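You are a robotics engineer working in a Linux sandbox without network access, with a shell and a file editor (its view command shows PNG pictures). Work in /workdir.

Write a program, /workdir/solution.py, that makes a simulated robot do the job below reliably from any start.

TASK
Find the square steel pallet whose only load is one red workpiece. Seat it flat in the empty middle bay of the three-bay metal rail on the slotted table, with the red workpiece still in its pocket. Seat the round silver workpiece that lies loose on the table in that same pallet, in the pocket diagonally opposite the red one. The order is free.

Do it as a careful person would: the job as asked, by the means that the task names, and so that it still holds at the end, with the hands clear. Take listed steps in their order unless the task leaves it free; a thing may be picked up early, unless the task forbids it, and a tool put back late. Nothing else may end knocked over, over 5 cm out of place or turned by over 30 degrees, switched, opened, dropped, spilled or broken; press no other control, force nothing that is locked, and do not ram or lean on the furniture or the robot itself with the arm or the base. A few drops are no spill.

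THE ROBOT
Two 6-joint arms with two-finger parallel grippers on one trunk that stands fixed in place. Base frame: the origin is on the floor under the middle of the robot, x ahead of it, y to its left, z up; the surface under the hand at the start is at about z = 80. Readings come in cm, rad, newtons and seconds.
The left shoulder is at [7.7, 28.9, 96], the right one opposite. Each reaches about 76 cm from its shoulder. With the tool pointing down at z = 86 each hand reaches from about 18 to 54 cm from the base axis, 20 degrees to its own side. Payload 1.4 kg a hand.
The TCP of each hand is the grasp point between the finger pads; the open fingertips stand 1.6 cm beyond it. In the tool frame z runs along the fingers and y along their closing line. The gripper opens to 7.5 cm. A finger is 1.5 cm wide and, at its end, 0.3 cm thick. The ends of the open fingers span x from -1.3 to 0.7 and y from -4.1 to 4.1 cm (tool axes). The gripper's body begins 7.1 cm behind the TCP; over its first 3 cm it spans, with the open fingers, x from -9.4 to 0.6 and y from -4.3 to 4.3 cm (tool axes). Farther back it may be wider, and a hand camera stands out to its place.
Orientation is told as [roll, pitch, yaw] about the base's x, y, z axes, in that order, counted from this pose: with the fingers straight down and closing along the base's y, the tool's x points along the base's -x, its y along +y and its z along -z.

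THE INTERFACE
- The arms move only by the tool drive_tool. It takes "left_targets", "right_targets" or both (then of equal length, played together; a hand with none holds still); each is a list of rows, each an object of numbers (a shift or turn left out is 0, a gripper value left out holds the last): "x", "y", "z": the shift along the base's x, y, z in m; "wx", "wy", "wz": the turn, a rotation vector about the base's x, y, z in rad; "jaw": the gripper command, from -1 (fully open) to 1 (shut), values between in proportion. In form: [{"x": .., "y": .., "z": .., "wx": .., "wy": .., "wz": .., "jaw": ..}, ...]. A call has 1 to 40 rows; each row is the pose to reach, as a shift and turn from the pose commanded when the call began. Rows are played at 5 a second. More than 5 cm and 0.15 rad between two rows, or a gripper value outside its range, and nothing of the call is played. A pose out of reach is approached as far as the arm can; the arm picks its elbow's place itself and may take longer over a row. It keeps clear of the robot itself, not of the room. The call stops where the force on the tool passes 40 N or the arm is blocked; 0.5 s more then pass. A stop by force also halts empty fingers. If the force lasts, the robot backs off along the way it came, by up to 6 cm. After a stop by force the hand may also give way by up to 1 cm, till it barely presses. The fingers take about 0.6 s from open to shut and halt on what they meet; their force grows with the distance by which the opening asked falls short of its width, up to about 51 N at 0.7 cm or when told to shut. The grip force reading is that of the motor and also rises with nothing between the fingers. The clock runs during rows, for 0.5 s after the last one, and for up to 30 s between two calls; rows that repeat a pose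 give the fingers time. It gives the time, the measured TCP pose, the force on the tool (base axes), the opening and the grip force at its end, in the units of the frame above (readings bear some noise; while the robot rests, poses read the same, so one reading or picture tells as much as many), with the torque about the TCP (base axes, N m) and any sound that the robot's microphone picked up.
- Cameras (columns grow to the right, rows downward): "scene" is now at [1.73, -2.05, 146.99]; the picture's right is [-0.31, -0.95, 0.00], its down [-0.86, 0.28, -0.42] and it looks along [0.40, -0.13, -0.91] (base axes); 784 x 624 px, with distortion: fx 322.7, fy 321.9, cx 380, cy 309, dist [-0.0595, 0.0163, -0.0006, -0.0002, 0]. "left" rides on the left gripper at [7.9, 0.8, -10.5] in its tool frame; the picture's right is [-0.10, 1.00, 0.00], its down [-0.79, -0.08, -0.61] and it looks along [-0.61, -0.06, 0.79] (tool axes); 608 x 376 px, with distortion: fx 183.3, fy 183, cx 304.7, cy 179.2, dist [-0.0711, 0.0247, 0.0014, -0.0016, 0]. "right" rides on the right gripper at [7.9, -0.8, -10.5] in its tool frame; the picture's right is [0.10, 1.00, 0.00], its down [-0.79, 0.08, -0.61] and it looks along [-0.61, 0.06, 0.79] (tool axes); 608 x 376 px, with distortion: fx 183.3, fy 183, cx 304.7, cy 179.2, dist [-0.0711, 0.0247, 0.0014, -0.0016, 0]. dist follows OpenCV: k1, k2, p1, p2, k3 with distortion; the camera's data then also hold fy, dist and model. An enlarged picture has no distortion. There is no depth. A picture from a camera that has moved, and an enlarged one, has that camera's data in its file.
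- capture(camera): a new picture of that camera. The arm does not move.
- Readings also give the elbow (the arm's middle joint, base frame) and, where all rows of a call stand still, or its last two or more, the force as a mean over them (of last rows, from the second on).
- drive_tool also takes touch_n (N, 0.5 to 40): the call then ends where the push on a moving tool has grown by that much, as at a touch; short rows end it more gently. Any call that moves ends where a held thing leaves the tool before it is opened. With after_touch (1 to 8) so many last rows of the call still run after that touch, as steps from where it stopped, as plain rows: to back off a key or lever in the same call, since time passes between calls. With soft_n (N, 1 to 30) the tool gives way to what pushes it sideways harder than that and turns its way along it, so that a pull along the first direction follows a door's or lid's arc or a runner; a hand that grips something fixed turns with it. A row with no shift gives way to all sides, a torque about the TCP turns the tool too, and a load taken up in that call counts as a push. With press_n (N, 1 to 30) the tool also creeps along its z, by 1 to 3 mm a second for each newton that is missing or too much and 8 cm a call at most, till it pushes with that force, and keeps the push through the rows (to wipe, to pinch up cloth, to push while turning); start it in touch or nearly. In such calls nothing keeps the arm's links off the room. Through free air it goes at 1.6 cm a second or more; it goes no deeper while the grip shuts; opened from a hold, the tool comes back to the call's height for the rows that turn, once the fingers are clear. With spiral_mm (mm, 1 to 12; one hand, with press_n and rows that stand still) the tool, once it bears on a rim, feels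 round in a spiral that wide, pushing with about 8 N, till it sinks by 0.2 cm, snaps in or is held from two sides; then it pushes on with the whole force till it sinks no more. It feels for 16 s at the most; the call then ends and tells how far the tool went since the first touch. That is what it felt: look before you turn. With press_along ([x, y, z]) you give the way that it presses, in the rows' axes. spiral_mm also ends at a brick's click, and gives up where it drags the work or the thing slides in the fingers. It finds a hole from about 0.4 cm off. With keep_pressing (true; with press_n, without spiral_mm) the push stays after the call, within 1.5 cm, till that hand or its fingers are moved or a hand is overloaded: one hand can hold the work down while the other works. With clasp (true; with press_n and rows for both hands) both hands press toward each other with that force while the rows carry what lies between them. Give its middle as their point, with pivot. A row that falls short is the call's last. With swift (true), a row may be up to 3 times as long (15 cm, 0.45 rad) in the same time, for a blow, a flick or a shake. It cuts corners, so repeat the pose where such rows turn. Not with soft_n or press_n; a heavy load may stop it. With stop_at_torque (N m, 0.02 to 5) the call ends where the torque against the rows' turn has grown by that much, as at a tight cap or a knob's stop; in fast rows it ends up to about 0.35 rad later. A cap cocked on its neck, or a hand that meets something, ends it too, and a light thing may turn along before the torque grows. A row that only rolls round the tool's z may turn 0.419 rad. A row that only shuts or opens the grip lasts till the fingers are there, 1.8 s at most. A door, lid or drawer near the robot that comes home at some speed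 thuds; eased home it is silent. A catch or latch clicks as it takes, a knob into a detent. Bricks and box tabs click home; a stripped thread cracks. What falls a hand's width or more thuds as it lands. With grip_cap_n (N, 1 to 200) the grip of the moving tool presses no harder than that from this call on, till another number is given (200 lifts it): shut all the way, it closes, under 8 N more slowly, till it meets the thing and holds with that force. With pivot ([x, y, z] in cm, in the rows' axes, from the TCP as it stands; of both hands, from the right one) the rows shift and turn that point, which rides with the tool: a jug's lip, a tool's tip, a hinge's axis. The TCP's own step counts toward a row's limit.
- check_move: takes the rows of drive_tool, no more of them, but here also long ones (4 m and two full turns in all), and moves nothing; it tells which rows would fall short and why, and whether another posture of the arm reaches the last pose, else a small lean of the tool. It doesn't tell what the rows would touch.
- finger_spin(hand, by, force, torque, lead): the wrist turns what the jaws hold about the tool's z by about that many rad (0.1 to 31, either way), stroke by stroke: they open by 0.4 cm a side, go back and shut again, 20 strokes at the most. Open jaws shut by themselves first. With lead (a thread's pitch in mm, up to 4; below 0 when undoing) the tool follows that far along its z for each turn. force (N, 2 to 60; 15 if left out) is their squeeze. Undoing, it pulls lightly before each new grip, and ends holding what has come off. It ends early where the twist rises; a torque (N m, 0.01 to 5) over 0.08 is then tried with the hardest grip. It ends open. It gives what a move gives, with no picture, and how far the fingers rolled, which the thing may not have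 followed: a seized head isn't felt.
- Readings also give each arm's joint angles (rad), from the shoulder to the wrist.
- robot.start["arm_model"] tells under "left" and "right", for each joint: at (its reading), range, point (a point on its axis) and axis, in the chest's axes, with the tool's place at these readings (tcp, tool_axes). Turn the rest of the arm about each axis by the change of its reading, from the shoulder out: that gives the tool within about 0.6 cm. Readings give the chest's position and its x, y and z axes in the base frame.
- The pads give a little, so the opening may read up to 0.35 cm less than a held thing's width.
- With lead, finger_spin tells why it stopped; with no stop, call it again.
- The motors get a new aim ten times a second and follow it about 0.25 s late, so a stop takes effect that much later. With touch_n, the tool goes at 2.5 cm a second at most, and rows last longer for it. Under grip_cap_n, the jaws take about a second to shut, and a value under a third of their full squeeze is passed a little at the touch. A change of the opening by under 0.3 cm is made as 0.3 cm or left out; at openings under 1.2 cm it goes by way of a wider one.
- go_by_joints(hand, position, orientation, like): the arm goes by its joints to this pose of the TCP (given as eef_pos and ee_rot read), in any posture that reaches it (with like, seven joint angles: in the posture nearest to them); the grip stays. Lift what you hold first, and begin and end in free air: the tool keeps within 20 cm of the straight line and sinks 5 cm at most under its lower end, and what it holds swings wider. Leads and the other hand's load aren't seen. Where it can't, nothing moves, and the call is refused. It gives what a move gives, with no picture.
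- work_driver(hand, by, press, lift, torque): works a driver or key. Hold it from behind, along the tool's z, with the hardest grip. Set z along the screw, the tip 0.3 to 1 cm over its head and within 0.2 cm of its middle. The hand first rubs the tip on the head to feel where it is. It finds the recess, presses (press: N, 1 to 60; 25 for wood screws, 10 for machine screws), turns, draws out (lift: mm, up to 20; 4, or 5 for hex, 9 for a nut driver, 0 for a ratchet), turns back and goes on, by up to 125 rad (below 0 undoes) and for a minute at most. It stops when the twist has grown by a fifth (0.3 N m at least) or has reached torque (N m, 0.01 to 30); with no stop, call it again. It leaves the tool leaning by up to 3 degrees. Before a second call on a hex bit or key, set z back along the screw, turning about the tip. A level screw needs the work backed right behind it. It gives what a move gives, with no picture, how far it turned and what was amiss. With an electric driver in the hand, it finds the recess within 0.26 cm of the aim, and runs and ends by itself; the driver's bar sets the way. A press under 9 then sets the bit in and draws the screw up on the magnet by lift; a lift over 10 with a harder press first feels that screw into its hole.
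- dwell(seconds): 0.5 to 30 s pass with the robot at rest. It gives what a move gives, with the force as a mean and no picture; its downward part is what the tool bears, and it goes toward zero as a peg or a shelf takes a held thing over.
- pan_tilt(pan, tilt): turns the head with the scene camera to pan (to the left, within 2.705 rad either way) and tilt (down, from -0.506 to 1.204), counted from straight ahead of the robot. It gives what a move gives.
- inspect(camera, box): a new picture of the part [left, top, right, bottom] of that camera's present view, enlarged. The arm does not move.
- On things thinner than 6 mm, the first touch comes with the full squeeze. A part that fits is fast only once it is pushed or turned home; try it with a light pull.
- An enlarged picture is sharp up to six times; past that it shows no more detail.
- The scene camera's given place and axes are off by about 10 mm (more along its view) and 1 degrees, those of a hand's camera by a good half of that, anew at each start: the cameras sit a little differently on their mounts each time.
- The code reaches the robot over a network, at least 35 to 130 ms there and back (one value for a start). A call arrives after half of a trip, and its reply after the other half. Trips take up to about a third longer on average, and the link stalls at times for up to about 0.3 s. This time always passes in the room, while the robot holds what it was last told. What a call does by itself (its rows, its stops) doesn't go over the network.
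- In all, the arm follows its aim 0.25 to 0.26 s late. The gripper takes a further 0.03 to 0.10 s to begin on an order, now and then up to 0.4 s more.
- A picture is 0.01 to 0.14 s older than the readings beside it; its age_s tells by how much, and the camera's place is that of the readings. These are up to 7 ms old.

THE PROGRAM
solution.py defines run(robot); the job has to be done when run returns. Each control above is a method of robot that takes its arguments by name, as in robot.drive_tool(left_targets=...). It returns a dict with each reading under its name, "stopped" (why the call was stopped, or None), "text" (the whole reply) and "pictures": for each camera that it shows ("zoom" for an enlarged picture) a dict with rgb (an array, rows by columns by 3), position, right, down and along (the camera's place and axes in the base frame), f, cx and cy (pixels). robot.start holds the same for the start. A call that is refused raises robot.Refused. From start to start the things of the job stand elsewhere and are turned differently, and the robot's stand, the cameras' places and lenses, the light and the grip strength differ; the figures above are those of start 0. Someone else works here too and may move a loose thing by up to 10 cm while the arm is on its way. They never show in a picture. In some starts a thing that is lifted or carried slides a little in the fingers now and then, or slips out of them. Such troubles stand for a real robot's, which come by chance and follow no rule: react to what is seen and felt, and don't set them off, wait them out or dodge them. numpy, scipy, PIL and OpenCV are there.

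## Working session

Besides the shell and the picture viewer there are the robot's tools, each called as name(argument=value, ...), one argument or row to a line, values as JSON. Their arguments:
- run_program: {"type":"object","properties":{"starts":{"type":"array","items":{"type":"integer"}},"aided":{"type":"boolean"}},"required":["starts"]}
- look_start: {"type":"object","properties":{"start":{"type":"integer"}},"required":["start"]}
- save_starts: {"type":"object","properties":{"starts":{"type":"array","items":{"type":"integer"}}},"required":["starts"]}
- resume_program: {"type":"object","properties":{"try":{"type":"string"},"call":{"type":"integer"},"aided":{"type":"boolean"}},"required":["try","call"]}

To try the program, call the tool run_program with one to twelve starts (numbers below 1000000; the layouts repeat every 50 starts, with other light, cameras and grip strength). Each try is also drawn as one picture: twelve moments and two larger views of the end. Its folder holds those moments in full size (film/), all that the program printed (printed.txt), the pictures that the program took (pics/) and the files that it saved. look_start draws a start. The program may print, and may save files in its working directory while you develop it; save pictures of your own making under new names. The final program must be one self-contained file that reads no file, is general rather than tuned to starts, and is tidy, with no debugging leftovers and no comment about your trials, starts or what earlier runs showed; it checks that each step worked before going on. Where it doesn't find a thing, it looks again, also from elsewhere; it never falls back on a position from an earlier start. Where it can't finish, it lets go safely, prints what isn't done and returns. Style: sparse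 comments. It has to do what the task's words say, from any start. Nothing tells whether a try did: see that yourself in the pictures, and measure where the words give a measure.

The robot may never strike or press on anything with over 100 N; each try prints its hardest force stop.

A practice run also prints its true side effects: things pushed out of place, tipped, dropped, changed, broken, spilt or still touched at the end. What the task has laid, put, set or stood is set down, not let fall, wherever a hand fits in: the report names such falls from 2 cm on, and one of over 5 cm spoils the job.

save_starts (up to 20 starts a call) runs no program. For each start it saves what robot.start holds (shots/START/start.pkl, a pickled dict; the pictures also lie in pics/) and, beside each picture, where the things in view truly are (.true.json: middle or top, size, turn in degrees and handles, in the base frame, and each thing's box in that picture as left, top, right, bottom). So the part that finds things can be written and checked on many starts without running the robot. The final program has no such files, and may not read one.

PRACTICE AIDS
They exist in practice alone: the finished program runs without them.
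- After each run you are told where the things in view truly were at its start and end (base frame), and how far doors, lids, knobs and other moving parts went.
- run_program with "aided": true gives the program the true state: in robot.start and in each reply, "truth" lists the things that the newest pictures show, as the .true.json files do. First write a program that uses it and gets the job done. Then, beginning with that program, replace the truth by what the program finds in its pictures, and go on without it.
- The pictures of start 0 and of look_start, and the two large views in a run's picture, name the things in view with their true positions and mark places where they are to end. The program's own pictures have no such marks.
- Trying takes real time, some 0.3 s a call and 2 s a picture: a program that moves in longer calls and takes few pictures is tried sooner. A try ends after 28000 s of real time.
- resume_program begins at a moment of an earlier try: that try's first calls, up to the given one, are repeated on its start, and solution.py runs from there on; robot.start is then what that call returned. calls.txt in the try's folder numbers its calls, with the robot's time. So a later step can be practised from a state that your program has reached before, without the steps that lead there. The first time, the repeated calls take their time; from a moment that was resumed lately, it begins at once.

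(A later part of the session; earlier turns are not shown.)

```bash
cd /workdir; sed -n 760,1179p solution.py
```

```text
            self.cam, self.head = camera_of(self.lens), None
        eye, along = self.cam[:3, 3], self.cam[:3, 2]
        centre = eye + along * (TABLE - eye[2]) / along[2] + [4, 0, 0]
        wide = self.view(centre, 200)
        close = self.find_rail(wide, centre) if self.head is None else self.view(self.rail[:3, 3], 100)
        self.head = head
        self.find_pallet(wide, close)
        self.find_silver(wide, close, centre)

    def find_rail(self, wide, centre):
        """The rail lies level on the table, which also corrects the head camera's place."""
        X, hit = rail_in(wide, centre + [4, 0, 0]) if self.rail is None else (self.rail, 1.0)
        close = self.view(X[:3, 3], 100)
        spread = [0.3, 0.3, 0.6, 0.012, 0.012, 0.01] if self.rail is None else [1, 1, 1, 0.015, 0.015, 0.015]
        X, hit = close.fit(rail_edges, X, spread, tries=6000)
        if hit < 0.45:
            raise Retry('the rail is not in view')
        if self.rail is None:
            upright = nudge(self.cam, np.r_[0, 0, 0, np.cross(X[:3, 2], UP)]) @ inv(self.cam) @ X
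            self.rail = level([*upright[:2, 3], TABLE], yaw_of(upright))
        self.cam = wide.cam = close.cam = self.rail @ inv(X) @ self.cam
        return close

    def find_pallet(self, wide, close):
        hiders = self.hiders()[:1]
        for red in sorted(red_spots(wide), key=lambda p: norm(p - self.rail[:3, 3])):
            in_rail = (np.abs(put(inv(self.rail), red)[:2]) < [6, RAIL_END]).all()
            shot = close if in_rail else self.view(red, 70)
            X, hit = pallet_at(shot, red, hiders)
            flat = level([*X[:2, 3], TABLE + FLOOR_Z * in_rail], yaw_of(X))
            flat, flat_hit = shot.fit(pallet_edges, flat, [0.4, 0.4, 0.03, 0.002, 0.002, 0.04], hiders)
            X, hit = (flat, flat_hit) if flat_hit > hit - 0.05 else (X, hit)
            empty = [pocket_is_empty(shot, X, k) for k in (1, 2, 3)]
            known = self.pallet is not None and norm(gap(X, self.pallet)[:3]) < 15
            if hit > 0.42 and (all(empty) or known and any(empty)):
                if not known or norm(gap(X, self.pallet)[:2]) > 0.5:
                    self.pallet = X
                return
        raise Retry('the pallet with the red workpiece is not in view')

    def find_silver(self, wide, close, centre):
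        """Tries the likely poses first, then those that it may have tumbled into."""
        def fit(guess, lean, credit=0.0):
            shot = self.view(put(guess, MIDDLE), 65)
            X, hit = shot.fit(piece_edges, guess, [0.3, 0.3, 0.05 + 2 * lean] + [lean] * 3, self.hiders())
            if lean > 0.05:
                hit = min(hit, 2.5 * weakest_side(shot, X))
            return X, (hit + credit) * looks_silver(shot, X)

        def candidates():
            grid = np.stack(np.meshgrid(np.arange(-48, 33, 4), np.arange(-48, 49, 4), [0]), -1).reshape(-1, 3)
            places, on_rail = put(self.rail, grid), (np.abs(grid[:, :2]) < [6, 21]).all(1)
            on_table = ~on_rail & (np.abs(places - centre).max(1) < 36)
            if not pocket_is_empty(close, self.pallet, 2):
                yield fit(self.seat(), 0.005)
            for X in piece_guesses(wide, places[on_table] + MIDDLE, [0 * UP], 3):
                yield fit(X, 0.005, credit=0.1)  # the bare table has few edges that match by chance
            on_side = leanings([np.pi / 2], 12, np.pi)
            turns = [0 * UP] + leanings([0.3, 0.6, 0.95], 12) + on_side
            for X in piece_guesses(close, places[on_rail] + 2.6 * UP, turns, 7):
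                yield fit(X, 0.12)
            for X in piece_guesses(wide, places[on_table] + PIECE_R * UP, on_side, 8):
                yield fit(X, 0.1)

        X, hit = fit(self.silver, 0.005) if self.silver_seen_close else (None, 0.0)
        if hit > 0.42:
            return
        for found in candidates():
            X, hit = max((X, hit), found, key=lambda r: r[1])
            if hit > 0.48:
                break
        self.silver_seen_close = False
        if hit < 0.42:
            raise Retry('the silver workpiece is not in view')
        self.silver = X

    # ------------------------------------------------------------ the hand cameras

    def locate(self, arm, point, pallet=None, piece=None):
        """Corrects the hand's pose by the rail and measures the pallet. Held things are given in the tool frame."""
        shot, C = arm.look(point), level(point)

        def expected():
            return self.pallet if pallet is None else arm.hand @ pallet

        def load():
            return [(piece_hides, self.silver if piece is None else arm.hand @ piece)]

        def anchor(parts, spread, hiders, tries):
            X, hit = shot.fit(joined(*[(e, h, inv(C) @ Y) for e, h, Y in parts]), C, spread, hiders, tries=tries)
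            if hit > 0.38:
                arm.seen_at(C @ inv(X) @ arm.hand)
                shot.cam = arm.hand @ arm.mount
            return hit

        rail = (rail_edges, rail_hides, self.rail)
        if not arm.located:
            anchor([rail, (pallet_edges, pallet_hides, expected())], [1.2, 1.2, 1, 0.05, 0.05, 0.05], load(), 30000)
        rail_hit = anchor([rail], [0.25, 0.25, 0.25, 0.01, 0.01, 0.01], [(pallet_hides, expected())] + load(), 1500)
        height = put(inv(expected()), shot.cam[:3, 3])[2]
        if height < EDGE_ON and pallet is None:
            return shot
        spread = [0.005, 0.005, 0.3, 0.04, 0.04, 0.001] if height < EDGE_ON else [0.4, 0.4, 0.3, 0.04, 0.04, 0.04]
        X, hit = shot.fit(pallet_edges, expected(), spread, self.hiders()[:1] + load(), tries=6000)
        arm.located = hit > 0.34 and (arm.located or rail_hit > 0.42)
        if not arm.located:
            raise Retry('the hand camera does not show the pallet where it should be')
        if height > 6:  # the red workpiece has some play in its pocket
            X = shot.refine(plate_edges, X, X, np.array([0.2] * 3 + [0.02] * 3), self.hiders()[:1] + load(), [1] * 6)[0]
        self.pallet = X
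        return shot

    def see_silver(self, arm, guess, shift, lean, least=0.37, shot=None):
        shot = shot or arm.look(put(guess, MIDDLE), 130)
        spread = [shift, shift, max(0.4, shift) if lean > 0.1 else 0.4] + [lean] * 3
        X, hit = shot.fit(piece_edges, guess, spread, self.hiders(), tries=6000)
        self.silver_seen_close = False
        if hit < least or not looks_silver(shot, X):
            raise Retry('the hand camera does not show the silver workpiece where it should be')
        self.silver, self.silver_seen_close = X, not arm.shut
        if groove_hit(shot, X @ OVERTURNED, self.hiders()) > groove_hit(shot, X, self.hiders()) + 0.15:
            self.silver = X @ OVERTURNED
            raise Retry('the silver workpiece lies the other way up')

    # ------------------------------------------------------------ the pallet

    def plan_pallet(self, arms):
        """The arm, side and least tilt that reach both the pallet and the bay."""
        goal = level(put(self.rail, UP * FLOOR_Z), yaw_of(self.pallet) - self.bay_offset()[5])
        for elbow, steepest in ((0.8, 44), (0.65, 50), (0.45, 54)):
            for tilt in np.radians(np.arange(24, steepest + 1, 2)):
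                for arm, sign in itertools.product(arms, (1, -1)):
                    if arm.reaches([raised(pinch(P, sign, tilt), 1.8) for P in (self.pallet, goal)], elbow):
                        return arm, sign, tilt, goal
        raise Retry('the pallet is out of reach')

    def silver_in_the_way(self, sign, tilt, goal):
        start = pinch(self.pallet, sign, tilt)
        hands = [start, *between(start, pinch(goal, sign, tilt), 1, 1)]
        d = np.array([put(H, CAMERA_FOOT) for H in hands]) - put(self.silver, UP * PIECE_H)
        return bool(((np.linalg.norm(d[:, :2], axis=1) < 6) & (d[:, 2] < 0.8)).any())

    def grasp_pallet(self, arm, sign, tilt):
        for _ in range(3):
            arm.move(raised(pinch(self.pallet, sign, tilt), 1.8), step=1)
            arm.settle(raised(pinch(self.pallet, sign, tilt), 1.8))
            arm.move(raised(pinch(self.pallet, sign, tilt), -0.3), step=0.7, free=False)
            self.locate(arm, self.pallet[:3, 3])
            d = gap(arm.hand, pinch(self.pallet, sign, tilt))
            if d[2] < 0.45 and norm(d[:2]) < 0.9:
                arm.grip(0)
                if 3.0 < arm.width < 4.0:
                    centring = gap(arm.hand, pinch(self.pallet, sign, tilt)) * [1, 1, 0, 0, 0, 1]
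                    self.pallet = nudge(self.pallet, centring)
                    return
                arm.grip(POCKET_OPENING)
            arm.move(raised(arm.hand, 1.8), step=1, free=False)
        raise Retry('the fingers do not get a hold in the pockets')

    def steer_pallet(self, arm, held, target, within):
        """Brings the held pallet to this pose, and gives its place in the hand as seen there."""
        for _ in range(3):
            H = target @ inv(held)
            if put(H, CAMERA_FOOT)[2] < TABLE + 1.5 or not arm.reaches([H], 0.2):
                raise Retry('the pallet has turned in the fingers')
            arm.move(H, step=1 if norm(gap(target, self.pallet)[:3]) > 4 else 0.5)
            arm.settle(H, 0.3, 2)
            self.locate(arm, target[:3, 3], held)
            held, d = inv(arm.hand) @ self.pallet, gap(self.pallet, target)
            if norm(d[:2]) < within and abs(d[2]) + 5 * norm(d[3:5]) < 1.2 * within:
                break
        return held

    def seat_pallet(self):
        arm, sign, tilt, goal = self.plan_pallet(self.arms)
        if self.silver_in_the_way(sign, tilt + 0.04, goal):
            self.set_silver_aside()
        G = pinch(self.pallet, sign, tilt)
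        arm.move(raised(G, 14, 10), raised(G, 8, 4), step=3.5, width=POCKET_OPENING)
        self.locate(arm, self.pallet[:3, 3])
        if self.pallet_seated():
            return
        arm, sign, tilt, goal = self.plan_pallet([arm])
        arm.move(raised(pinch(self.pallet, sign, tilt), 4, 1), step=1.5)
        self.locate(arm, self.pallet[:3, 3])
        self.grasp_pallet(arm, sign, tilt)

        # Between the walls it need only clear the divider.
        d, held = self.bay_offset(), inv(arm.hand) @ self.pallet
        start = level(self.pallet[:3, 3], yaw_of(self.pallet))
        height = 1.75 if abs(d[0]) < 1.0 else 3.2
        lifted = self.rail @ pose([d[0] * (height > 2), d[1], height]) @ inv(self.rail) @ goal
        arm.load, arm.rest = PALLET_WEIGHT, start @ inv(held)
        held = self.steer_pallet(arm, held, lifted, 0.5)
        held = self.steer_pallet(arm, held, pose(UP * height) @ goal, 0.45)
        arm.rest = goal @ inv(held)
        arm.move(pose(UP * 0.8) @ goal @ inv(held), step=0.5)
        arm.settle(pose(UP * 0.8) @ goal @ inv(held), 0.2)
        arm.move(pose(UP * -0.2) @ goal @ inv(held), step=0.4, free=False)
        self.pallet = arm.hand @ held
        self.let_go(arm, 4.6)
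        self.locate(arm, goal[:3, 3])
        if not self.pallet_seated():
            raise Retry('the pallet does not lie flat in the bay')

    # ------------------------------------------------------------ the silver workpiece

    def clearance(self, H, width):
        """How far the open fingers and the camera stay above the rail's walls and the red workpiece."""
        P = put(H, np.vstack([FINGER_FOOT + [0, s * (width / 2 + t), 0] for s in (-1, 1) for t in (0, 0.3, 0.6)]))
        x, y, z = put(inv(self.rail), P).T
        red = put(self.pallet, SEATS[0] + UP * PIECE_H)
        over_wall = (z - np.interp(y, WALL_Y, WALL_TOP, -9, -9))[np.abs(np.abs(x) - WALL_IN) < 0.5]
        over_red = (P - red)[np.linalg.norm((P - red)[:, :2], axis=1) < PIECE_R + 0.4, 2]
        x, _, z = put(inv(self.rail) @ H, CAMERA_FOOT)
        return np.r_[over_wall, over_red, z - (3.5 if abs(x) < WALL_OUT + 3 else 1.0), 0.3].min()

    def heading_for(self, arm, piece, tilt, width):
        """The heading nearest to the arm's own that keeps the fingers clear."""
        own = arm.bearing(piece)
        return max(own + np.arange(-1.0, 1.01, 0.1),
                   key=lambda a: self.clearance(clasp(piece, a, tilt), width) - 0.1 * abs(a - own))

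    def plan_silver(self):
        """The arm, its headings at the workpiece and at the pocket, and the least tilt that reaches both."""
        for tilt, arm in itertools.product(np.radians(np.arange(18, 49, 3)), self.arms):
            pick = self.heading_for(arm, self.silver, tilt, PIECE_OPENING)
            place = self.heading_for(arm, self.seat(), tilt, RELEASE_OPENING)
            poses = [clasp(self.silver, pick, tilt), clasp(self.seat(), place, tilt)]
            if arm.reaches([raised(H, 3) for H in poses], 0.85):
                return arm, pick, place, tilt
        raise Retry('the silver workpiece is out of reach')

    def plan_righting(self, spot):
        """The arm, heading and tilt that take the workpiece across its axis, and the tilt that rights it best."""
        plans = []
        for arm, off, tilt in itertools.product(self.arms, np.arange(-1.2, 1.21, 0.1), np.arange(-0.35, 0.9, 0.1)):
            heading = arm.bearing(self.silver) + off
            forward, sideways, up = self.silver[:3, 2] @ turn(UP * heading)
            upright, skew = tilt + np.arctan2(forward, up), np.arcsin(min(abs(sideways), 1))
            after = np.clip(upright, -0.4, 0.87)
            cost = 3 * min(skew, 2.2 - skew) + abs(upright - after) + 0.2 * (abs(off) + abs(tilt - 0.4))
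            cost -= 3 * self.clearance(clasp(self.silver, heading, tilt), PIECE_OPENING)
            plans.append((cost, arm, heading, tilt, after))
        for _, arm, heading, tilt, after in sorted(plans, key=lambda plan: plan[0]):
            poses = [clasp(self.silver, heading, tilt), clasp(spot, arm.bearing(spot), after)]
            if arm.reaches([raised(H, height) for H in poses for height in (0, 7)]):
                return arm, heading, tilt, after
        raise Retry('the silver workpiece is out of reach')

    def grasp_silver(self, arm, heading, tilt):
        """Comes down on it in stages, with a look at each. Gives its pose in the tool frame."""
        stands = abs(self.silver[2, 2]) > 0.999 and put(self.silver, MIDDLE)[2] < TABLE + 1.6
        lean = 0.01 if stands else 0.12
        G = clasp(self.silver, heading, tilt)
        arm.move(raised(G, 11, 2), raised(G, 7, 1), step=3.5, width=PIECE_OPENING)
        self.see_silver(arm, self.silver, 0.7, lean)
        arm.move(raised(clasp(self.silver, heading, tilt), 3.2), step=1.5)
        self.see_silver(arm, self.silver, 0.4, lean)
        arm.move(clasp(self.silver, heading, tilt), step=1, free=stands)
        self.see_silver(arm, self.silver, 0.3, lean)
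        if norm(gap(arm.hand, clasp(self.silver, heading, tilt))[:3]) > 0.3:
            arm.move(clasp(self.silver, heading, tilt), free=False)
        self.silver_seen_close = False
        arm.grip(0)
        if not (3.6 < arm.width < 4.3 if stands else 2.2 < arm.width < 4.9):
            raise Retry('the fingers do not hold the silver workpiece')
        arm.load, arm.rest = PIECE_WEIGHT, arm.hand
        X = self.silver @ level(0 * UP, heading - yaw_of(self.silver))
        if lean_of(X) < 0.05:
            X = level(X[:3, 3], heading)
        return pose([0, -put(inv(arm.hand) @ X, MIDDLE)[1], 0]) @ inv(arm.hand) @ X

    def carry_silver(self, arm, held, target):
        """Low over the table, and high enough over the rail even if it slides in the fingers."""
        start = level(put(arm.hand @ held, MIDDLE) - MIDDLE, heading_of(arm.hand))
        path = []
        for X in between(start, target, 2.0, 0.1):
            near_rail = (np.abs(put(inv(self.rail), X[:3, 3])[:2]) < [WALL_OUT + 7, RAIL_END + 7]).all()
            near_red = norm((X[:3, 3] - put(self.pallet, SEATS[0]))[:2]) < 6.5
            height = 4.6 if near_red else 4.2 if near_rail else 1.8
            path.append(level([*X[:2, 3], TABLE + height], yaw_of(X)) @ inv(start) @ arm.hand)
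        arm.move(raised(arm.hand, path[0][2, 3] - arm.hand[2, 3]), step=1)
        arm.move(*path, step=2.2)

    def set_silver_aside(self):
        """Sets it down on the open table, turned as far toward upright as the wrist allows."""
        y = np.clip(put(inv(self.rail), self.silver[:3, 3])[1], -10, 5)
        spot = level(put(self.rail, [np.clip(36 - self.rail[0, 3], -24, -18), y, 0]))
        arm, heading, tilt, after = self.plan_righting(spot)
        self.withdraw(but=arm)
        self.locate_first(arm)
        held = self.grasp_silver(arm, heading, tilt)
        self.carry_silver(arm, held, level(spot[:3, 3], arm.bearing(spot)))
        X = aim(spot[:3, 3], arm.bearing(spot), after) @ held
        height = MIDDLE[2] * abs(X[2, 2]) + PIECE_R * np.sin(lean_of(X))
        X[:3, 3] += spot[:3, 3] + UP * height - put(X, MIDDLE)
        arm.rest = X @ inv(held)
        arm.move(raised(arm.rest, 1.5))
        arm.move(raised(arm.rest, -0.3), step=0.5, free=False)
        self.silver = X
        self.let_go(arm, PIECE_OPENING)
        self.withdraw()

    def locate_first(self, arm):
        if not arm.located:
            G = aim(self.rail[:3, 3], arm.bearing(self.rail), 0.6)
            arm.move(raised(G, 15, 12), raised(G, 10, 7), step=3.5)
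            self.locate(arm, self.rail[:3, 3])

    def check_hold(self, arm, held):
        """Measures the pallet and the held workpiece in one picture. Gives the latter's pose in the tool frame."""
        shot = self.locate(arm, self.seat()[:3, 3], piece=held)
        self.see_silver(arm, arm.hand @ held, 0.35, 0.06, 0.3, shot)
        return inv(arm.hand) @ self.silver

    def insert_silver(self, arm, held, heading):
        """Tips the workpiece, leads its low edge to the pocket's wall and rights it; else goes straight down."""
        def at(forward, height, tip=0.0):
            return self.seat(heading) @ pose([forward, 0, height], turn([0, -tip, 0])) @ inv(held)

        for tipped in (True, True, False, True):
            held = self.check_hold(arm, held)
            above = at(0.5, 2.0, 0.2) if tipped else at(-0.05, 1.6)
            arm.move(above, step=1)
            arm.settle(above, 0.2 if tipped else 0.13, 2)
            if tipped:
                arm.move(at(0.5, 0.6, 0.2), step=0.5, free=False)
                arm.move(at(-0.55, 0.5, 0.2), step=0.3, free=False)
                arm.move(at(-0.4, 0.3), at(0, -0.4), step=0.5, free=False)
            else:
                arm.move(at(-0.05, -0.25), step=0.5, free=False)
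            d = gap(arm.hand, at(0, 0))
            if d[2] < 0.45 and norm(d[:2]) < 0.7:
                return
            arm.move(raised(arm.hand, 2.2 - d[2]), step=0.7, free=False)
        raise Retry('the silver workpiece does not go into its pocket')

    def seat_silver(self):
        arm, pick, place, tilt = self.plan_silver()
        self.withdraw(but=arm)
        self.locate_first(arm)
        held = self.grasp_silver(arm, pick, tilt)
        self.carry_silver(arm, held, self.seat(place))
        self.insert_silver(arm, held, place)
        self.silver = self.seat()
        self.let_go(arm, RELEASE_OPENING)
        self.see_silver(arm, self.seat(), 0.3, 0.1, 0.3, self.locate(arm, self.seat()[:3, 3]))
        if not self.silver_seated():
            raise Retry('the silver workpiece does not sit in its pocket')

    # ------------------------------------------------------------ the whole

    def let_go(self, arm, width):
        arm.load, arm.rest = 0.0, None
        arm.move(arm.hand, free=False)
        arm.grip(width)
        arm.move(raised(arm.hand, 2), raised(arm.hand, 6, 2.5), step=1)

    def withdraw(self, but=None):
        """Sets down what is still held and takes the hands out of the head camera's view."""
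        for arm in self.arms:
            home = pose([27, 33 if arm.name == 'left' else -33, 102], DOWN)
            if arm is but or norm(gap(arm.hand, home)[:3]) < 4:
                continue
            if arm.rest is not None and arm.width > 2:
                now = arm.hand[2, 3] - arm.rest[2, 3]
                height = max(now, 4.2 if arm.load == PIECE_WEIGHT else 1.75)
                path = raised(arm.hand, height - now), raised(arm.rest, height), raised(arm.rest, -0.2)
                arm.move(*path, step=1, free=False)
            arm.load, arm.rest = 0.0, None
            if arm.shut and arm.width > 2:
                self.let_go(arm, arm.width + 1.3)
            H, rise = arm.hand, max(0.0, TABLE + 14 - arm.hand[2, 3])
            arm.move(raised(H, 0.3 * rise), raised(H, rise, rise), home, step=4)

    def undone(self):
        steps = []
        if self.pallet is None or not self.pallet_seated():
            steps.append('seating the pallet in the middle bay')
        if self.silver is None or not self.silver_seated():
            steps.append('seating the silver workpiece in its pocket')
        return steps

    def work(self):
        """True once the head camera has seen the job done, with the hands withdrawn."""
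        for arm in self.arms:
            any(arm.calibrate() for _ in range(3))
        views = itertools.cycle(HEAD_VIEWS)
        head, last = next(views), None
        for _ in range(ATTEMPTS):
            surveyed = False
            try:
                self.withdraw()
                self.survey(head)
                surveyed = True
                if not self.undone():
                    return True
                if lean_of(self.silver) > 0.25:
                    self.set_silver_aside()
                    continue
                if not self.pallet_seated():
                    self.seat_pallet()
                if not self.silver_seated():
                    self.seat_silver()
            except (Retry, self.robot.Refused) as trouble:
                print('Looking again:', trouble)
                head, last = head if surveyed and str(trouble) != last else next(views), str(trouble)
        return False


def run(robot):
    job = Job(robot)
    if job.work():
        print('Done: the pallet lies in the middle bay with both workpieces in their pockets.')
        return
    for _ in range(3):
        with contextlib.suppress(Retry, robot.Refused):
            job.withdraw()
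    print('Not done:', '; '.join(job.undone() or ['the last check by sight']))
```

```bash
cd /workdir/runs; for d in 026_start40 026_start41 026_start43 026_start44 027_start45 027_start48 027_start49; do echo == $d; awk '{printf "%s:%s:%s ", $1,$2,substr($4,1,1)}' $d/calls.txt; echo; done; ls 026_start41/pics | grep png | tr '\n' ' '; cat /workdir/dev/sheet.py
```

```text
== 026_start40
1:0.1:i 2:0.5:i 3:2.6:d 4:4.5:d 5:5.7:p 6:5.8:c 7:5.9:i 8:7.4:i 9:9.1:i 10:13.1:d 11:13.2:i 12:16.2:d 13:16.3:i 14:18.3:d 15:19.9:d 16:20.1:i 17:22.3:d 18:24.2:d 19:25.2:d 20:26.2:d 21:26.3:i 22:30.1:d 23:33.5:d 24:33.6:i 25:33.8:i 26:35.0:i 27:38.5:d 28:38.6:i 29:40.9:d 30:41.0:i 31:43.0:d 32:44.6:d 33:44.9:i 34:46.6:d 35:48.2:d 36:48.3:i 37:51.1:d 38:52.1:d 39:53.1:d 40:53.2:i 41:55.2:d 42:56.2:d 43:57.6:d 44:58.6:d 45:61.1:d 46:63.3:d 47:63.5:i 48:66.7:d 49:66.8:i 50:68.5:d 51:68.6:i 52:70.5:d 53:70.6:i 54:72.2:d 55:73.7:d 56:76.1:d 57:78.9:d 58:79.0:i 59:79.2:i 60:80.8:i 61:83.4:d 62:83.5:i 63:85.2:d 64:85.3:i 65:87.3:d 66:87.4:i 67:89.0:d 68:90.4:d 69:93.4:d 70:93.6:i 71:96.3:d 72:97.3:d 73:98.7:d 74:100.5:d 75:104.0:d 76:105.0:d 77:106.2:d 78:108.4:d 79:108.5:i 80:112.5:d 81:112.5:i 82:112.9:i 83:113.9:i 
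== 026_start41
1:0.1:i 2:0.4:i 3:2.9:d 4:4.8:d 5:6.0:p 6:6.0:c 7:6.1:i 8:7.5:i 9:8.7:i 10:12.6:d 11:12.7:i 12:15.5:d 13:15.5:i 14:17.5:d 15:18.8:d 16:18.9:i 17:20.6:d 18:22.4:d 19:23.4:d 20:23.4:i 21:26.4:d 22:29.7:d 23:29.8:i 24:29.9:i 25:31.6:i 26:35.4:d 27:35.5:i 28:37.6:d 29:37.7:i 30:39.7:d 31:41.0:d 32:41.1:i 33:42.8:d 34:44.4:d 35:44.4:i 36:47.8:d 37:47.8:i 38:50.0:d 39:50.9:d 40:52.3:d 41:53.3:d 42:54.4:d 43:56.6:d 44:56.6:i 45:59.5:d 46:59.6:i 47:61.3:d 48:61.4:i 49:63.3:d 50:63.3:i 51:64.6:d 52:66.3:d 53:67.4:d 54:70.0:d 55:70.0:i 56:72.7:d 57:73.6:d 58:75.0:d 59:76.8:d 60:80.2:d 61:81.1:d 62:82.3:d 63:84.5:d 64:84.5:i 65:88.3:d 66:88.4:i 67:88.5:i 68:89.5:i 
== 026_start43
1:0.1:i 2:0.5:i 3:3.2:d 4:5.3:d 5:6.5:p 6:6.6:c 7:6.7:i 8:8.1:i 9:9.4:i 10:13.5:d 11:13.6:i 12:16.3:d 13:16.4:i 14:18.1:d 15:18.1:i 16:19.9:d 17:20.0:i 18:21.4:d 19:23.2:d 20:25.5:d 21:28.2:d 22:28.3:i 23:28.4:i 24:29.6:i 25:34.3:d 26:34.3:i 27:36.6:d 28:36.7:i 29:38.7:d 30:40.2:d 31:40.3:i 32:42.0:d 33:43.8:d 34:44.7:d 35:45.7:d 36:45.7:i 37:49.7:d 38:49.7:i 39:51.4:d 40:52.4:d 41:53.4:d 42:54.7:d 43:55.7:d 44:57.7:d 45:59.9:d 46:59.9:i 47:62.9:d 48:62.9:i 49:64.6:d 50:64.7:i 51:66.5:d 52:66.7:i 53:68.7:d 54:70.1:d 55:72.5:d 56:72.5:i 57:75.0:d 58:76.0:d 59:76.9:d 60:78.5:d 61:80.1:d 62:83.5:d 63:84.4:d 64:85.6:d 65:87.8:d 66:87.8:i 67:91.8:d 68:91.9:i 69:92.0:i 70:92.9:i 
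== 026_start44
1:0.1:i 2:0.5:i 3:3.0:d 4:5.3:d 5:6.6:p 6:6.7:c 7:6.8:i 8:8.5:i 9:10.1:i 10:14.1:d 11:14.1:i 12:17.5:d 13:17.6:i 14:19.6:d 15:20.6:d 16:21.9:d 17:22.0:i 18:24.3:d 19:25.9:d 20:26.9:d 21:27.8:d 22:27.9:i 23:30.8:d 24:34.1:d 25:34.2:i 26:34.3:i 27:35.6:i 28:39.4:d 29:39.4:i 30:41.8:d 31:41.8:i 32:43.9:d 33:45.4:d 34:45.5:i 35:47.3:d 36:48.9:d 37:48.9:i 38:52.5:d 39:52.5:i 40:54.5:d 41:55.4:d 42:56.8:d 43:57.7:d 44:58.9:d 45:61.0:d 46:61.1:i 47:63.9:d 48:64.0:i 49:65.7:d 50:65.7:i 51:67.4:d 52:67.5:i 53:69.0:d 54:70.7:d 55:72.9:d 56:72.9:i 57:75.5:d 58:76.5:d 59:77.4:d 60:79.0:d 61:80.7:d 62:84.1:d 63:85.0:d 64:86.2:d 65:88.3:d 66:88.4:i 67:92.0:d 68:92.0:i 69:92.2:i 70:93.1:i 
== 027_start45
1:0.1:i 2:0.5:i 3:3.2:d 4:5.3:d 5:6.5:p 6:6.6:c 7:6.7:i 8:8.3:i 9:9.9:i 10:14.2:d 11:14.3:i 12:17.5:d 13:17.6:i 14:19.6:d 15:21.1:d 16:21.2:i 17:23.1:d 18:24.9:d 19:26.0:d 20:26.1:i 21:28.6:d 22:32.2:d 23:32.3:i 24:32.5:i 25:34.1:i 26:38.2:d 27:38.3:i 28:40.8:d 29:40.8:i 30:43.0:d 31:44.4:d 32:44.4:i 33:46.3:d 34:47.9:d 35:48.9:d 36:49.9:d 37:49.9:i 38:53.4:d 39:53.5:i 40:55.6:d 41:56.6:d 42:57.5:d 43:58.5:d 44:59.9:d 45:60.9:d 46:62.5:d 47:64.7:d 48:64.8:i 49:68.2:d 50:68.4:i 51:70.1:d 52:70.1:i 53:71.8:d 54:71.9:i 55:73.9:d 56:75.2:d 57:78.7:d 58:78.8:i 59:81.5:d 60:82.5:d 61:83.5:d 62:84.8:d 63:86.5:d 64:89.8:d 65:90.8:d 66:92.4:d 67:94.6:d 68:94.7:i 69:98.7:d 70:98.8:i 71:98.9:i 72:100.0:i 
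== 027_start48
1:0.1:i 2:0.5:i 3:3.2:d 4:5.7:d 5:6.9:p 6:7.0:c 7:7.1:i 8:9.0:i 9:10.6:i 10:14.9:d 11:15.0:i 12:18.1:d 13:18.2:i 14:20.2:d 15:21.2:d 16:22.8:d 17:22.9:i 18:24.8:d 19:26.4:d 20:27.4:d 21:27.5:i 22:30.2:d 23:33.8:d 24:33.9:i 25:34.1:i 26:35.8:i 27:40.0:d 28:40.1:i 29:42.5:d 30:42.6:i 31:44.7:d 32:46.4:d 33:46.5:i 34:48.3:d 35:50.0:d 36:51.0:d 37:52.0:d 38:52.0:i 39:54.0:d 40:55.0:d 41:55.1:i 42:58.8:d 43:59.8:d 44:59.9:i 45:61.9:d 46:62.9:d 47:64.3:d 48:65.5:d 49:68.0:d 50:70.2:d 51:70.3:i 52:73.1:d 53:73.2:i 54:75.0:d 55:75.0:i 56:77.0:d 57:77.1:i 58:78.6:d 59:80.4:d 60:82.2:d 61:82.3:i 62:85.0:d 63:86.0:d 64:87.1:d 65:88.5:d 66:90.3:d 67:93.7:d 68:94.7:d 69:95.9:d 70:98.1:d 71:98.2:i 72:102.0:d 73:102.1:i 74:102.3:i 75:103.3:i 
== 027_start49
1:0.1:i 2:0.5:i 3:3.2:d 4:5.6:d 5:6.9:p 6:7.0:c 7:7.1:i 8:9.0:i 9:10.7:i 10:15.6:d 11:15.7:i 12:19.1:d 13:19.2:i 14:21.2:d 15:22.8:d 16:22.9:i 17:24.9:d 18:26.7:d 19:27.7:d 20:28.7:d 21:28.8:i 22:31.3:d 23:35.1:d 24:35.2:i 25:35.4:i 26:36.8:i 27:41.6:d 28:41.7:i 29:44.4:d 30:44.5:i 31:46.5:d 32:48.0:d 33:48.1:i 34:49.8:d 35:51.6:d 36:52.6:d 37:53.6:d 38:53.7:i 39:55.5:d 40:56.5:d 41:56.6:i 42:60.2:d 43:60.3:i 44:62.3:d 45:63.3:d 46:64.4:d 47:65.4:d 48:66.7:d 49:67.7:d 50:69.3:d 51:71.5:d 52:71.6:i 53:75.5:d 54:75.5:i 55:77.2:d 56:77.3:i 57:79.2:d 58:79.3:i 59:80.9:d 60:82.2:d 61:85.3:d 62:88.5:d 63:88.6:i 64:88.7:i 65:90.0:i 66:93.8:d 67:93.8:i 68:95.6:d 69:95.7:i 70:97.7:d 71:97.7:i 72:99.3:d 73:100.7:d 74:103.1:d 75:103.1:i 76:106.1:d 77:107.1:d 78:108.1:d 79:109.5:d 80:111.2:d 81:114.7:d 82:115.6:d 83:117.7:d 84:119.9:d 85:119.9:i 86:124.4:d 87:124.5:i 88:124.6:i 89:125.6:i 
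000_left.png 000_right.png 000_scene.png 001_zoom.png 002_zoom.png 007_scene.png 008_zoom.png 009_zoom.png 010_zoom.png 013_zoom.png 015_zoom.png 019_zoom.png 023_zoom.png 027_zoom.png 028_zoom.png 029_zoom.png 032_zoom.png 035_zoom.png 038_zoom.png 042_zoom.png 044_zoom.png 053_zoom.png 056_zoom.png 058_zoom.png 060_zoom.png 067_zoom.png 078_zoom.png 081_zoom.png 082_zoom.png 083_zoom.png import sys,glob,cv2,numpy as np
d=sys.argv[1]; sel=[int(a) for a in sys.argv[2:]]
fs=sorted(glob.glob(f'/workdir/runs/{d}/v*.jpg'),key=lambda f:int(f.split('/')[-1][1:].split('_')[0]))
if sel: fs=[f for f in fs if int(f.split('/')[-1][1:].split('_')[0]) in sel]
n=len(fs); c=1 if n==1 else 2 if n<=4 else 3 if n<=9 else 4
W=min(912,1900//c); H=int(W*.62)
ims=[]
for f in fs:
    im=cv2.imread(f); k=min(W/im.shape[1],H/im.shape[0]); im=cv2.resize(im,None,fx=k,fy=k,interpolation=cv2.INTER_AREA)
    o=np.zeros((H,W,3),np.uint8); o[:im.shape[0],:im.shape[1]]=im[:H,:W]
    cv2.putText(o,f.split('/')[-1],(5,20),0,.6,(0,0,255),2); ims.append(o)
while len(ims)%c: ims.append(ims[0]*0)
cv2.imwrite('/workdir/pics/m1.png',np.vstack([np.hstack(ims[i:i+c]) for i in range(0,len(ims),c)]))
```

```bash
cd /workdir/runs; python3 - <<'E'
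from PIL import Image, ImageDraw
import glob,json
sel=[('026_start40',26),('026_start41',25),('026_start43',24),('026_start44',27),('027_start45',25),('027_start48',26),('027_start49',26)]
W,H=400,320
m=Image.new('RGB',(4*W,4*H))
k=0
for d,call in sel:
    calls=[l.split() for l in open(d+'/calls.txt')]
    n=sum(1 for c in calls[:call] if c[3]=='inspect')
    fs=sorted(glob.glob(d+'/pics/*_zoom.png'))
    for f in (fs[n-4],fs[n-2]):
        i=Image.open(f).convert('RGB'); i.thumbnail((W,H)); ImageDraw.Draw(i).text((4,4),f,fill=(255,255,0)); m.paste(i,((k%4)*W,(k//4)*H)); k+=1
m.save('/workdir/pics/m1.png')
E
```

```text
(no output)
```

View /workdir/pics/m1.png

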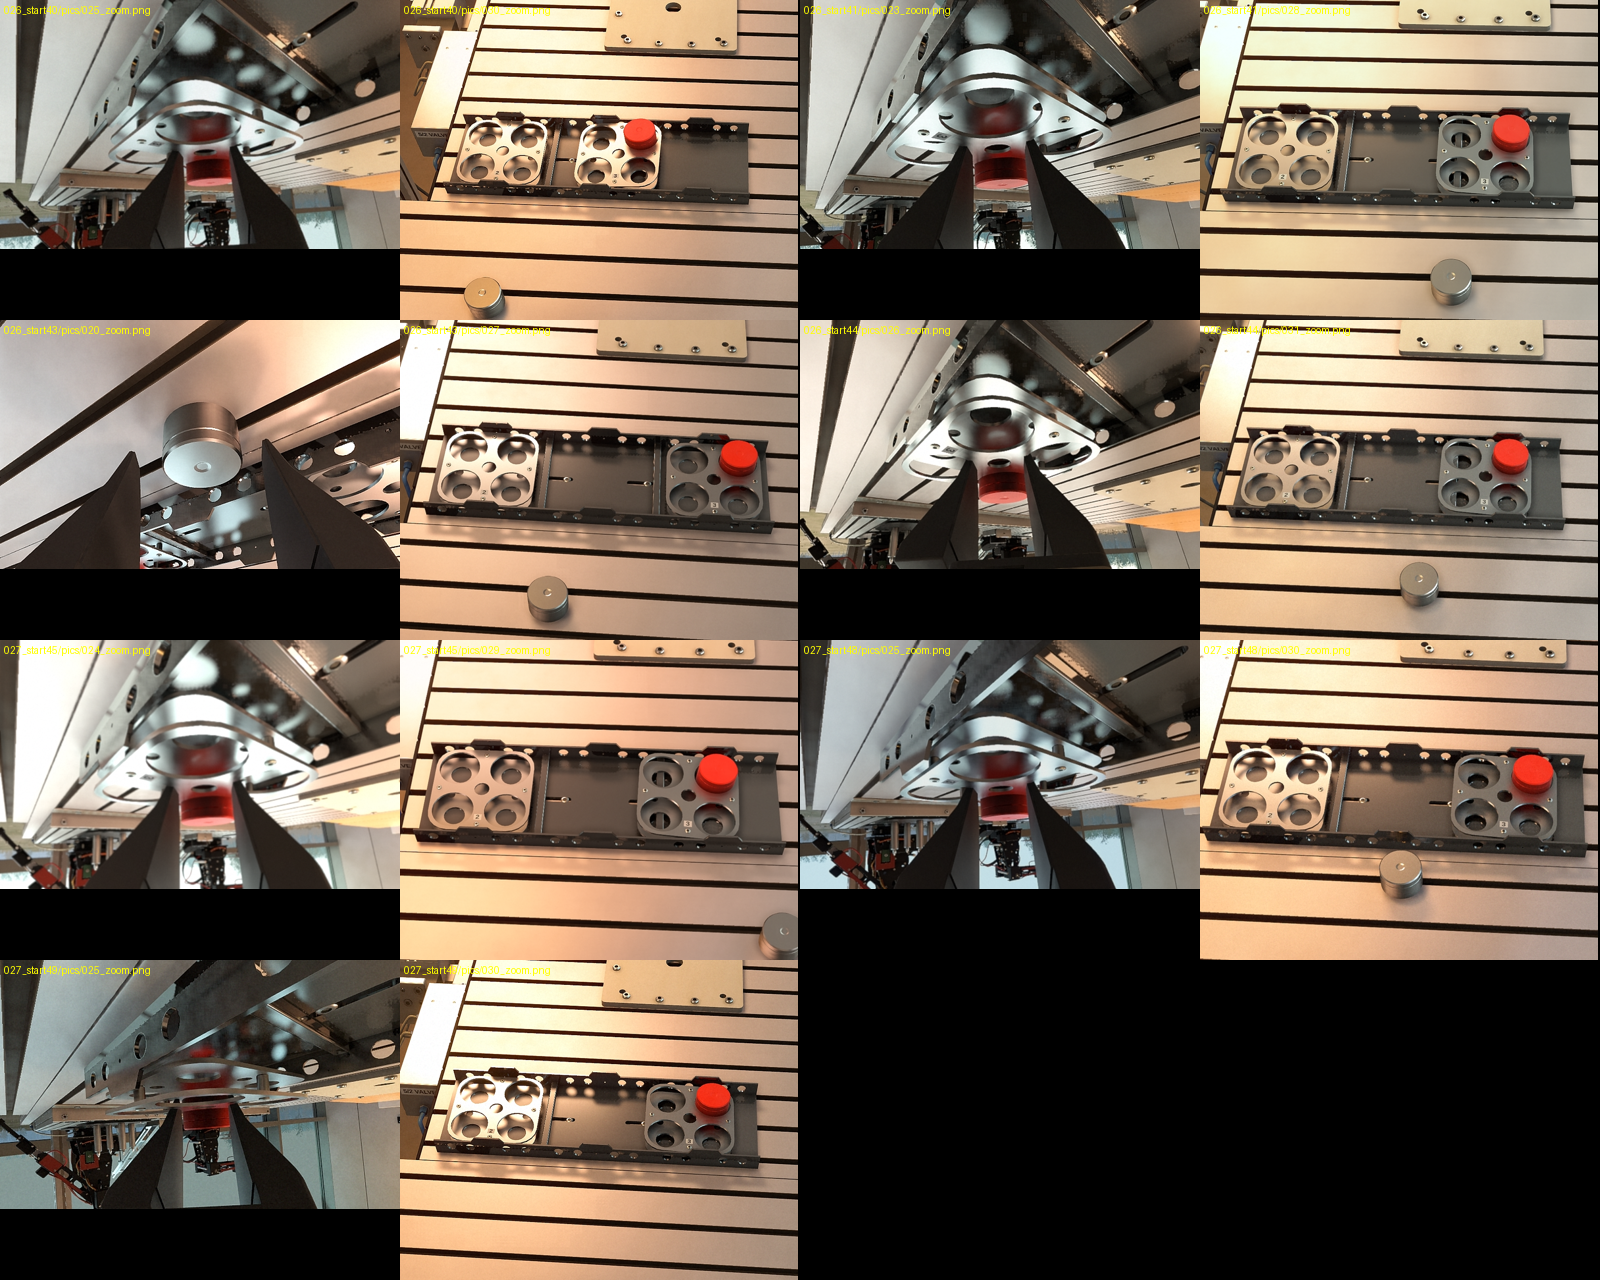

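```bash
cd /workdir; cp solution.py dev/final_tested.py; md5sum solution.py runs/027_start49/solution.py; cat > solution.py <<'E'
def run(robot):
    def show(tag, r):
        print(tag, r.get('time_s'), r['left_eef_pos'], 'F', r['left_wrist_force'], 'M', r['left_moment'],
              'w', r['left_gripper_width'], 'g', r['left_gripper_force'], r.get('stopped'))
    show('rest', robot.dwell(seconds=0.5))
    for k in range(10):
        r = robot.drive_tool(left_targets=[{'y': 0.008}, {'y': 0.008}])
        show(k, r)
        if r['stopped']:
            break
        robot.inspect(camera='left', box=[150, 100, 460, 330])
    robot.inspect(camera='left', box=[150, 100, 460, 330])
E
```

```text
ea29bab56703badd1ad61a2090078786  solution.py
ea29bab56703badd1ad61a2090078786  runs/027_start49/solution.py
```

resume_program(
  try="026_start41",
  call=20,
)

```text
start 41: the program ran to its end; ended at 30 s after 11 calls; force stops 0; side effects: none; picture: runs/028_start41/film.png
truly, at the start (base frame, cm): steel pallet three middle [55.0, -4.0, 81.0], turned -90.0 degrees; middle rail bay top [55.0, 8.4, 80.3], turned -90.0 degrees; silver workpiece middle [39.3, 2.4, 81.2], turned -165.0 degrees; front left pocket of pallet three top [52.3, -1.3, 80.6], turned -90.0 degrees; near arm right jaw middle [45.0, -51.9, 81.8], slid to -0.0 (shut -0.4, open 1.7); near arm wrist middle [48.8, -53.7, 86.6], turned to 2.0 degrees (shut -60.0, open 70.0); near arm left jaw middle [45.0, -55.5, 81.8], slid to -0.0 (shut -0.4, open 1.7); red air valve middle [41.5, -56.8, 75.1], turned to 0.0 degrees (shut 0.0, open 90.0); near arm forearm middle [55.8, -53.7, 95.0], turned to 48.0 degrees (shut -30.0, open 60.0); steel pallet two middle [55.0, 20.8, 81.0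], turned -90.0 degrees; near arm upper link middle [61.5, -54.7, 95.7], turned to 0.0 degrees (shut -12.0, open 40.0); near arm turret middle [62.6, -53.3, 87.1], turned to 0.0 degrees (shut -110.0, open 12.0); red workpiece middle [57.7, -6.7, 81.8], turned -90.0 degrees
truly, at the end (base frame, cm): steel pallet three middle [54.7, -1.1, 81.4], turned -90.0 degrees; middle rail bay top [55.0, 8.4, 80.3], turned -90.0 degrees; silver workpiece middle [39.3, 2.4, 81.2], turned -165.0 degrees; front left pocket of pallet three top [52.0, 1.6, 81.2], turned -90.0 degrees; red workpiece middle [57.3, -3.9, 82.0], turned -89.0 degrees; steel pallet two middle [55.0, 20.8, 81.0], turned -90.0 degrees; near arm right jaw middle [45.0, -51.9, 81.8], slid to -0.0 (shut -0.4, open 1.7); near arm wrist middle [48.8, -53.7, 86.6], turned to 2.0 degrees (shut -60.0, open 70.0); near arm left jaw middle [45.0, -55.5, 81.8], slid to -0.0 (shut -0.4, open 1.7); near arm forearm middle [55.8, -53.7, 95.0], turned to 48.0 degrees (shut -30.0, open 60.0); red air valve middle [41.5, -56.8, 75.1], turned to 0.0 degrees (shut 0.0, open 90.0); near arm upper link middle [61.5, -54.7, 95.7], turned to 0.0 degrees (shut -12.0, open 40.0); near arm turret middle [62.6, -53.3, 87.1], turned to 0.0 degrees (shut -110.0, open 12.0)
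truly, parts that move: near arm right jaw slides from -4 (shut) to 17 (open) mm: -0 at the start, -0 to -0 on the way, -0 at the end; near arm wrist turns from -60 (shut) to 70 (open) degrees: 2 at the start, 2 to 2 on the way, 2 at the end; near arm left jaw slides from -4 (shut) to 17 (open) mm: -0 at the start, -0 to -0 on the way, -0 at the end; red air valve turns from 0 (shut) to 90 (open) degrees: 0 at the start, 0 to 0 on the way, 0 at the end; near arm forearm turns from -30 (shut) to 60 (open) degrees: 48 at the start, 48 to 48 on the way, 48 at the end; near arm upper link turns from -12 (shut) to 40 (open) degrees: 0 at the start, 0 to 0 on the way, 0 at the end; near arm turret turns from -110 (shut) to 12 (open) degrees: 0 at the start, 0 to 0 on the way, 0 at the end
rest 24.5 [54.98, -3.98, 84.05] F [6.7, -4.4, -2.4] M [0.08, -0.01, -0.02] w 3.25 g 52.0 None
0 25.4 [54.77, -3.48, 84.12] F [7.8, -5.6, -2.1] M [0.03, -0.03, 0.07] w 3.25 g 51.9 None
1 26.5 [54.8, -2.7, 84.13] F [6.5, -4.4, -2.4] M [0.06, 0.07, 0.07] w 3.25 g 51.4 None
2 27.5 [54.76, -1.8, 84.16] F [6.5, -4.4, -2.4] M [0.06, 0.07, 0.07] w 3.25 g 51.4 None
3 28.5 [54.8, -1.07, 84.2] F [6.9, -3.8, -1.7] M [0.08, 0.03, 0.06] w 3.25 g 51.1 None
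4 30.2 [55.05, -0.56, 84.44] F [-0.2, 0.3, 0.7] M [0.06, 0.02, 0.02] w 0.0 g 40.8 stopped in row 2 (left hand): the held thing left the tool; the commanded pose is now the measured one
```

```bash
cd /workdir; cat > solution.py <<'E'
def run(robot):
    def show(tag, r):
        print(tag, r.get('time_s'), r['left_eef_pos'], 'F', r['left_wrist_force'], 'M', r['left_moment'],
              'w', r['left_gripper_width'], 'g', r['left_gripper_force'], r.get('stopped'))
    show('rest', robot.dwell(seconds=0.5))
    for k, step in enumerate([{'z': 0.009}] * 2 + [{'y': 0.008}] * 9):
        r = robot.drive_tool(left_targets=[step, step])
        show(k, r)
        if r['stopped']:
            break
        robot.inspect(camera='left', box=[150, 100, 460, 330])
    robot.inspect(camera='left', box=[150, 100, 460, 330])
E
```

```text
(no output)
```

resume_program(
  try="026_start41",
  call=20,
)

```text
start 41: the program ran to its end; ended at 30 s after 11 calls; force stops 0; side effects: none; picture: runs/029_start41/film.png
truly, at the start (base frame, cm): steel pallet three middle [55.0, -4.0, 81.0], turned -90.0 degrees; middle rail bay top [55.0, 8.4, 80.3], turned -90.0 degrees; silver workpiece middle [39.3, 2.4, 81.2], turned -165.0 degrees; front left pocket of pallet three top [52.3, -1.3, 80.6], turned -90.0 degrees; near arm right jaw middle [45.0, -51.9, 81.8], slid to -0.0 (shut -0.4, open 1.7); near arm wrist middle [48.8, -53.7, 86.6], turned to 2.0 degrees (shut -60.0, open 70.0); near arm left jaw middle [45.0, -55.5, 81.8], slid to -0.0 (shut -0.4, open 1.7); red air valve middle [41.5, -56.8, 75.1], turned to 0.0 degrees (shut 0.0, open 90.0); near arm forearm middle [55.8, -53.7, 95.0], turned to 48.0 degrees (shut -30.0, open 60.0);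 steel pallet two middle [55.0, 20.8, 81.0], turned -90.0 degrees; near arm upper link middle [61.5, -54.7, 95.7], turned to 0.0 degrees (shut -12.0, open 40.0); near arm turret middle [62.6, -53.3, 87.1], turned to 0.0 degrees (shut -110.0, open 12.0); red workpiece middle [57.7, -6.7, 81.8], turned -90.0 degrees
truly, at the end (base frame, cm): steel pallet three middle [54.4, -2.9, 82.4], turned -91.0 degrees; middle rail bay top [55.0, 8.4, 80.3], turned -90.0 degrees; silver workpiece middle [39.3, 2.4, 81.2], turned -165.0 degrees; front left pocket of pallet three top [51.7, -0.2, 82.8], turned -91.0 degrees; red workpiece middle [57.3, -5.6, 82.4], turned -90.0 degrees; steel pallet two middle [55.0, 20.8, 81.0], turned -90.0 degrees; near arm right jaw middle [45.0, -51.9, 81.8], slid to -0.0 (shut -0.4, open 1.7); near arm wrist middle [48.8, -53.7, 86.6], turned to 2.0 degrees (shut -60.0, open 70.0); near arm left jaw middle [45.0, -55.5, 81.8], slid to -0.0 (shut -0.4, open 1.7); near arm forearm middle [55.8, -53.7, 95.0], turned to 48.0 degrees (shut -30.0, open 60.0); red air valve middle [41.5, -56.8, 75.1], turned to 0.0 degrees (shut 0.0, open 90.0); near arm upper link middle [61.5, -54.7, 95.7], turned to 0.0 degrees (shut -12.0, open 40.0); near arm turret middle [62.6, -53.3, 87.1], turned to 0.0 degrees (shut -110.0, open 12.0); black workpiece middle [82.2, -38.0, 84.3], turned -90.0 degrees
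truly, parts that move: near arm right jaw slides from -4 (shut) to 17 (open) mm: -0 at the start, -0 to -0 on the way, -0 at the end; near arm wrist turns from -60 (shut) to 70 (open) degrees: 2 at the start, 2 to 2 on the way, 2 at the end; near arm left jaw slides from -4 (shut) to 17 (open) mm: -0 at the start, -0 to -0 on the way, -0 at the end; red air valve turns from 0 (shut) to 90 (open) degrees: 0 at the start, 0 to 0 on the way, 0 at the end; near arm forearm turns from -30 (shut) to 60 (open) degrees: 48 at the start, 48 to 48 on the way, 48 at the end; near arm upper link turns from -12 (shut) to 40 (open) degrees: 0 at the start, 0 to 0 on the way, 0 at the end; near arm turret turns from -110 (shut) to 12 (open) degrees: 0 at the start, 0 to 0 on the way, 0 at the end
rest 24.5 [55.0, -3.97, 84.03] F [8.7, -4.3, -2.7] M [0.04, 0.03, -0.02] w 3.25 g 51.5 None
0 25.4 [54.74, -3.78, 84.48] F [0.3, -0.7, -5.1] M [0.05, 0.0, -0.02] w 3.25 g 51.4 None
1 26.5 [54.95, -3.95, 85.59] F [0.3, -0.4, -3.7] M [0.06, -0.05, -0.01] w 3.25 g 50.9 None
2 27.5 [54.8, -3.51, 85.94] F [7.7, -6.0, -2.5] M [0.08, 0.01, 0.04] w 3.25 g 50.8 None
3 28.5 [54.78, -2.68, 85.86] F [6.7, -5.0, -2.4] M [0.08, 0.08, 0.08] w 3.25 g 51.0 None
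4 29.6 [55.42, -2.3, 87.12] F [0.9, -0.5, -1.5] M [-0.02, 0.04, 0.04] w 0.0 g 41.1 stopped in row 2 (left hand): the held thing left the tool; the commanded pose is now the measured one
```

```bash
cd /workdir; cp dev/final_tested.py solution.py; md5sum solution.py; ls runs/029_start41/pics | grep png
```

```text
ea29bab56703badd1ad61a2090078786  solution.py
025_zoom.png
028_zoom.png
030_zoom.png
032_zoom.png
035_zoom.png
037_zoom.png
```

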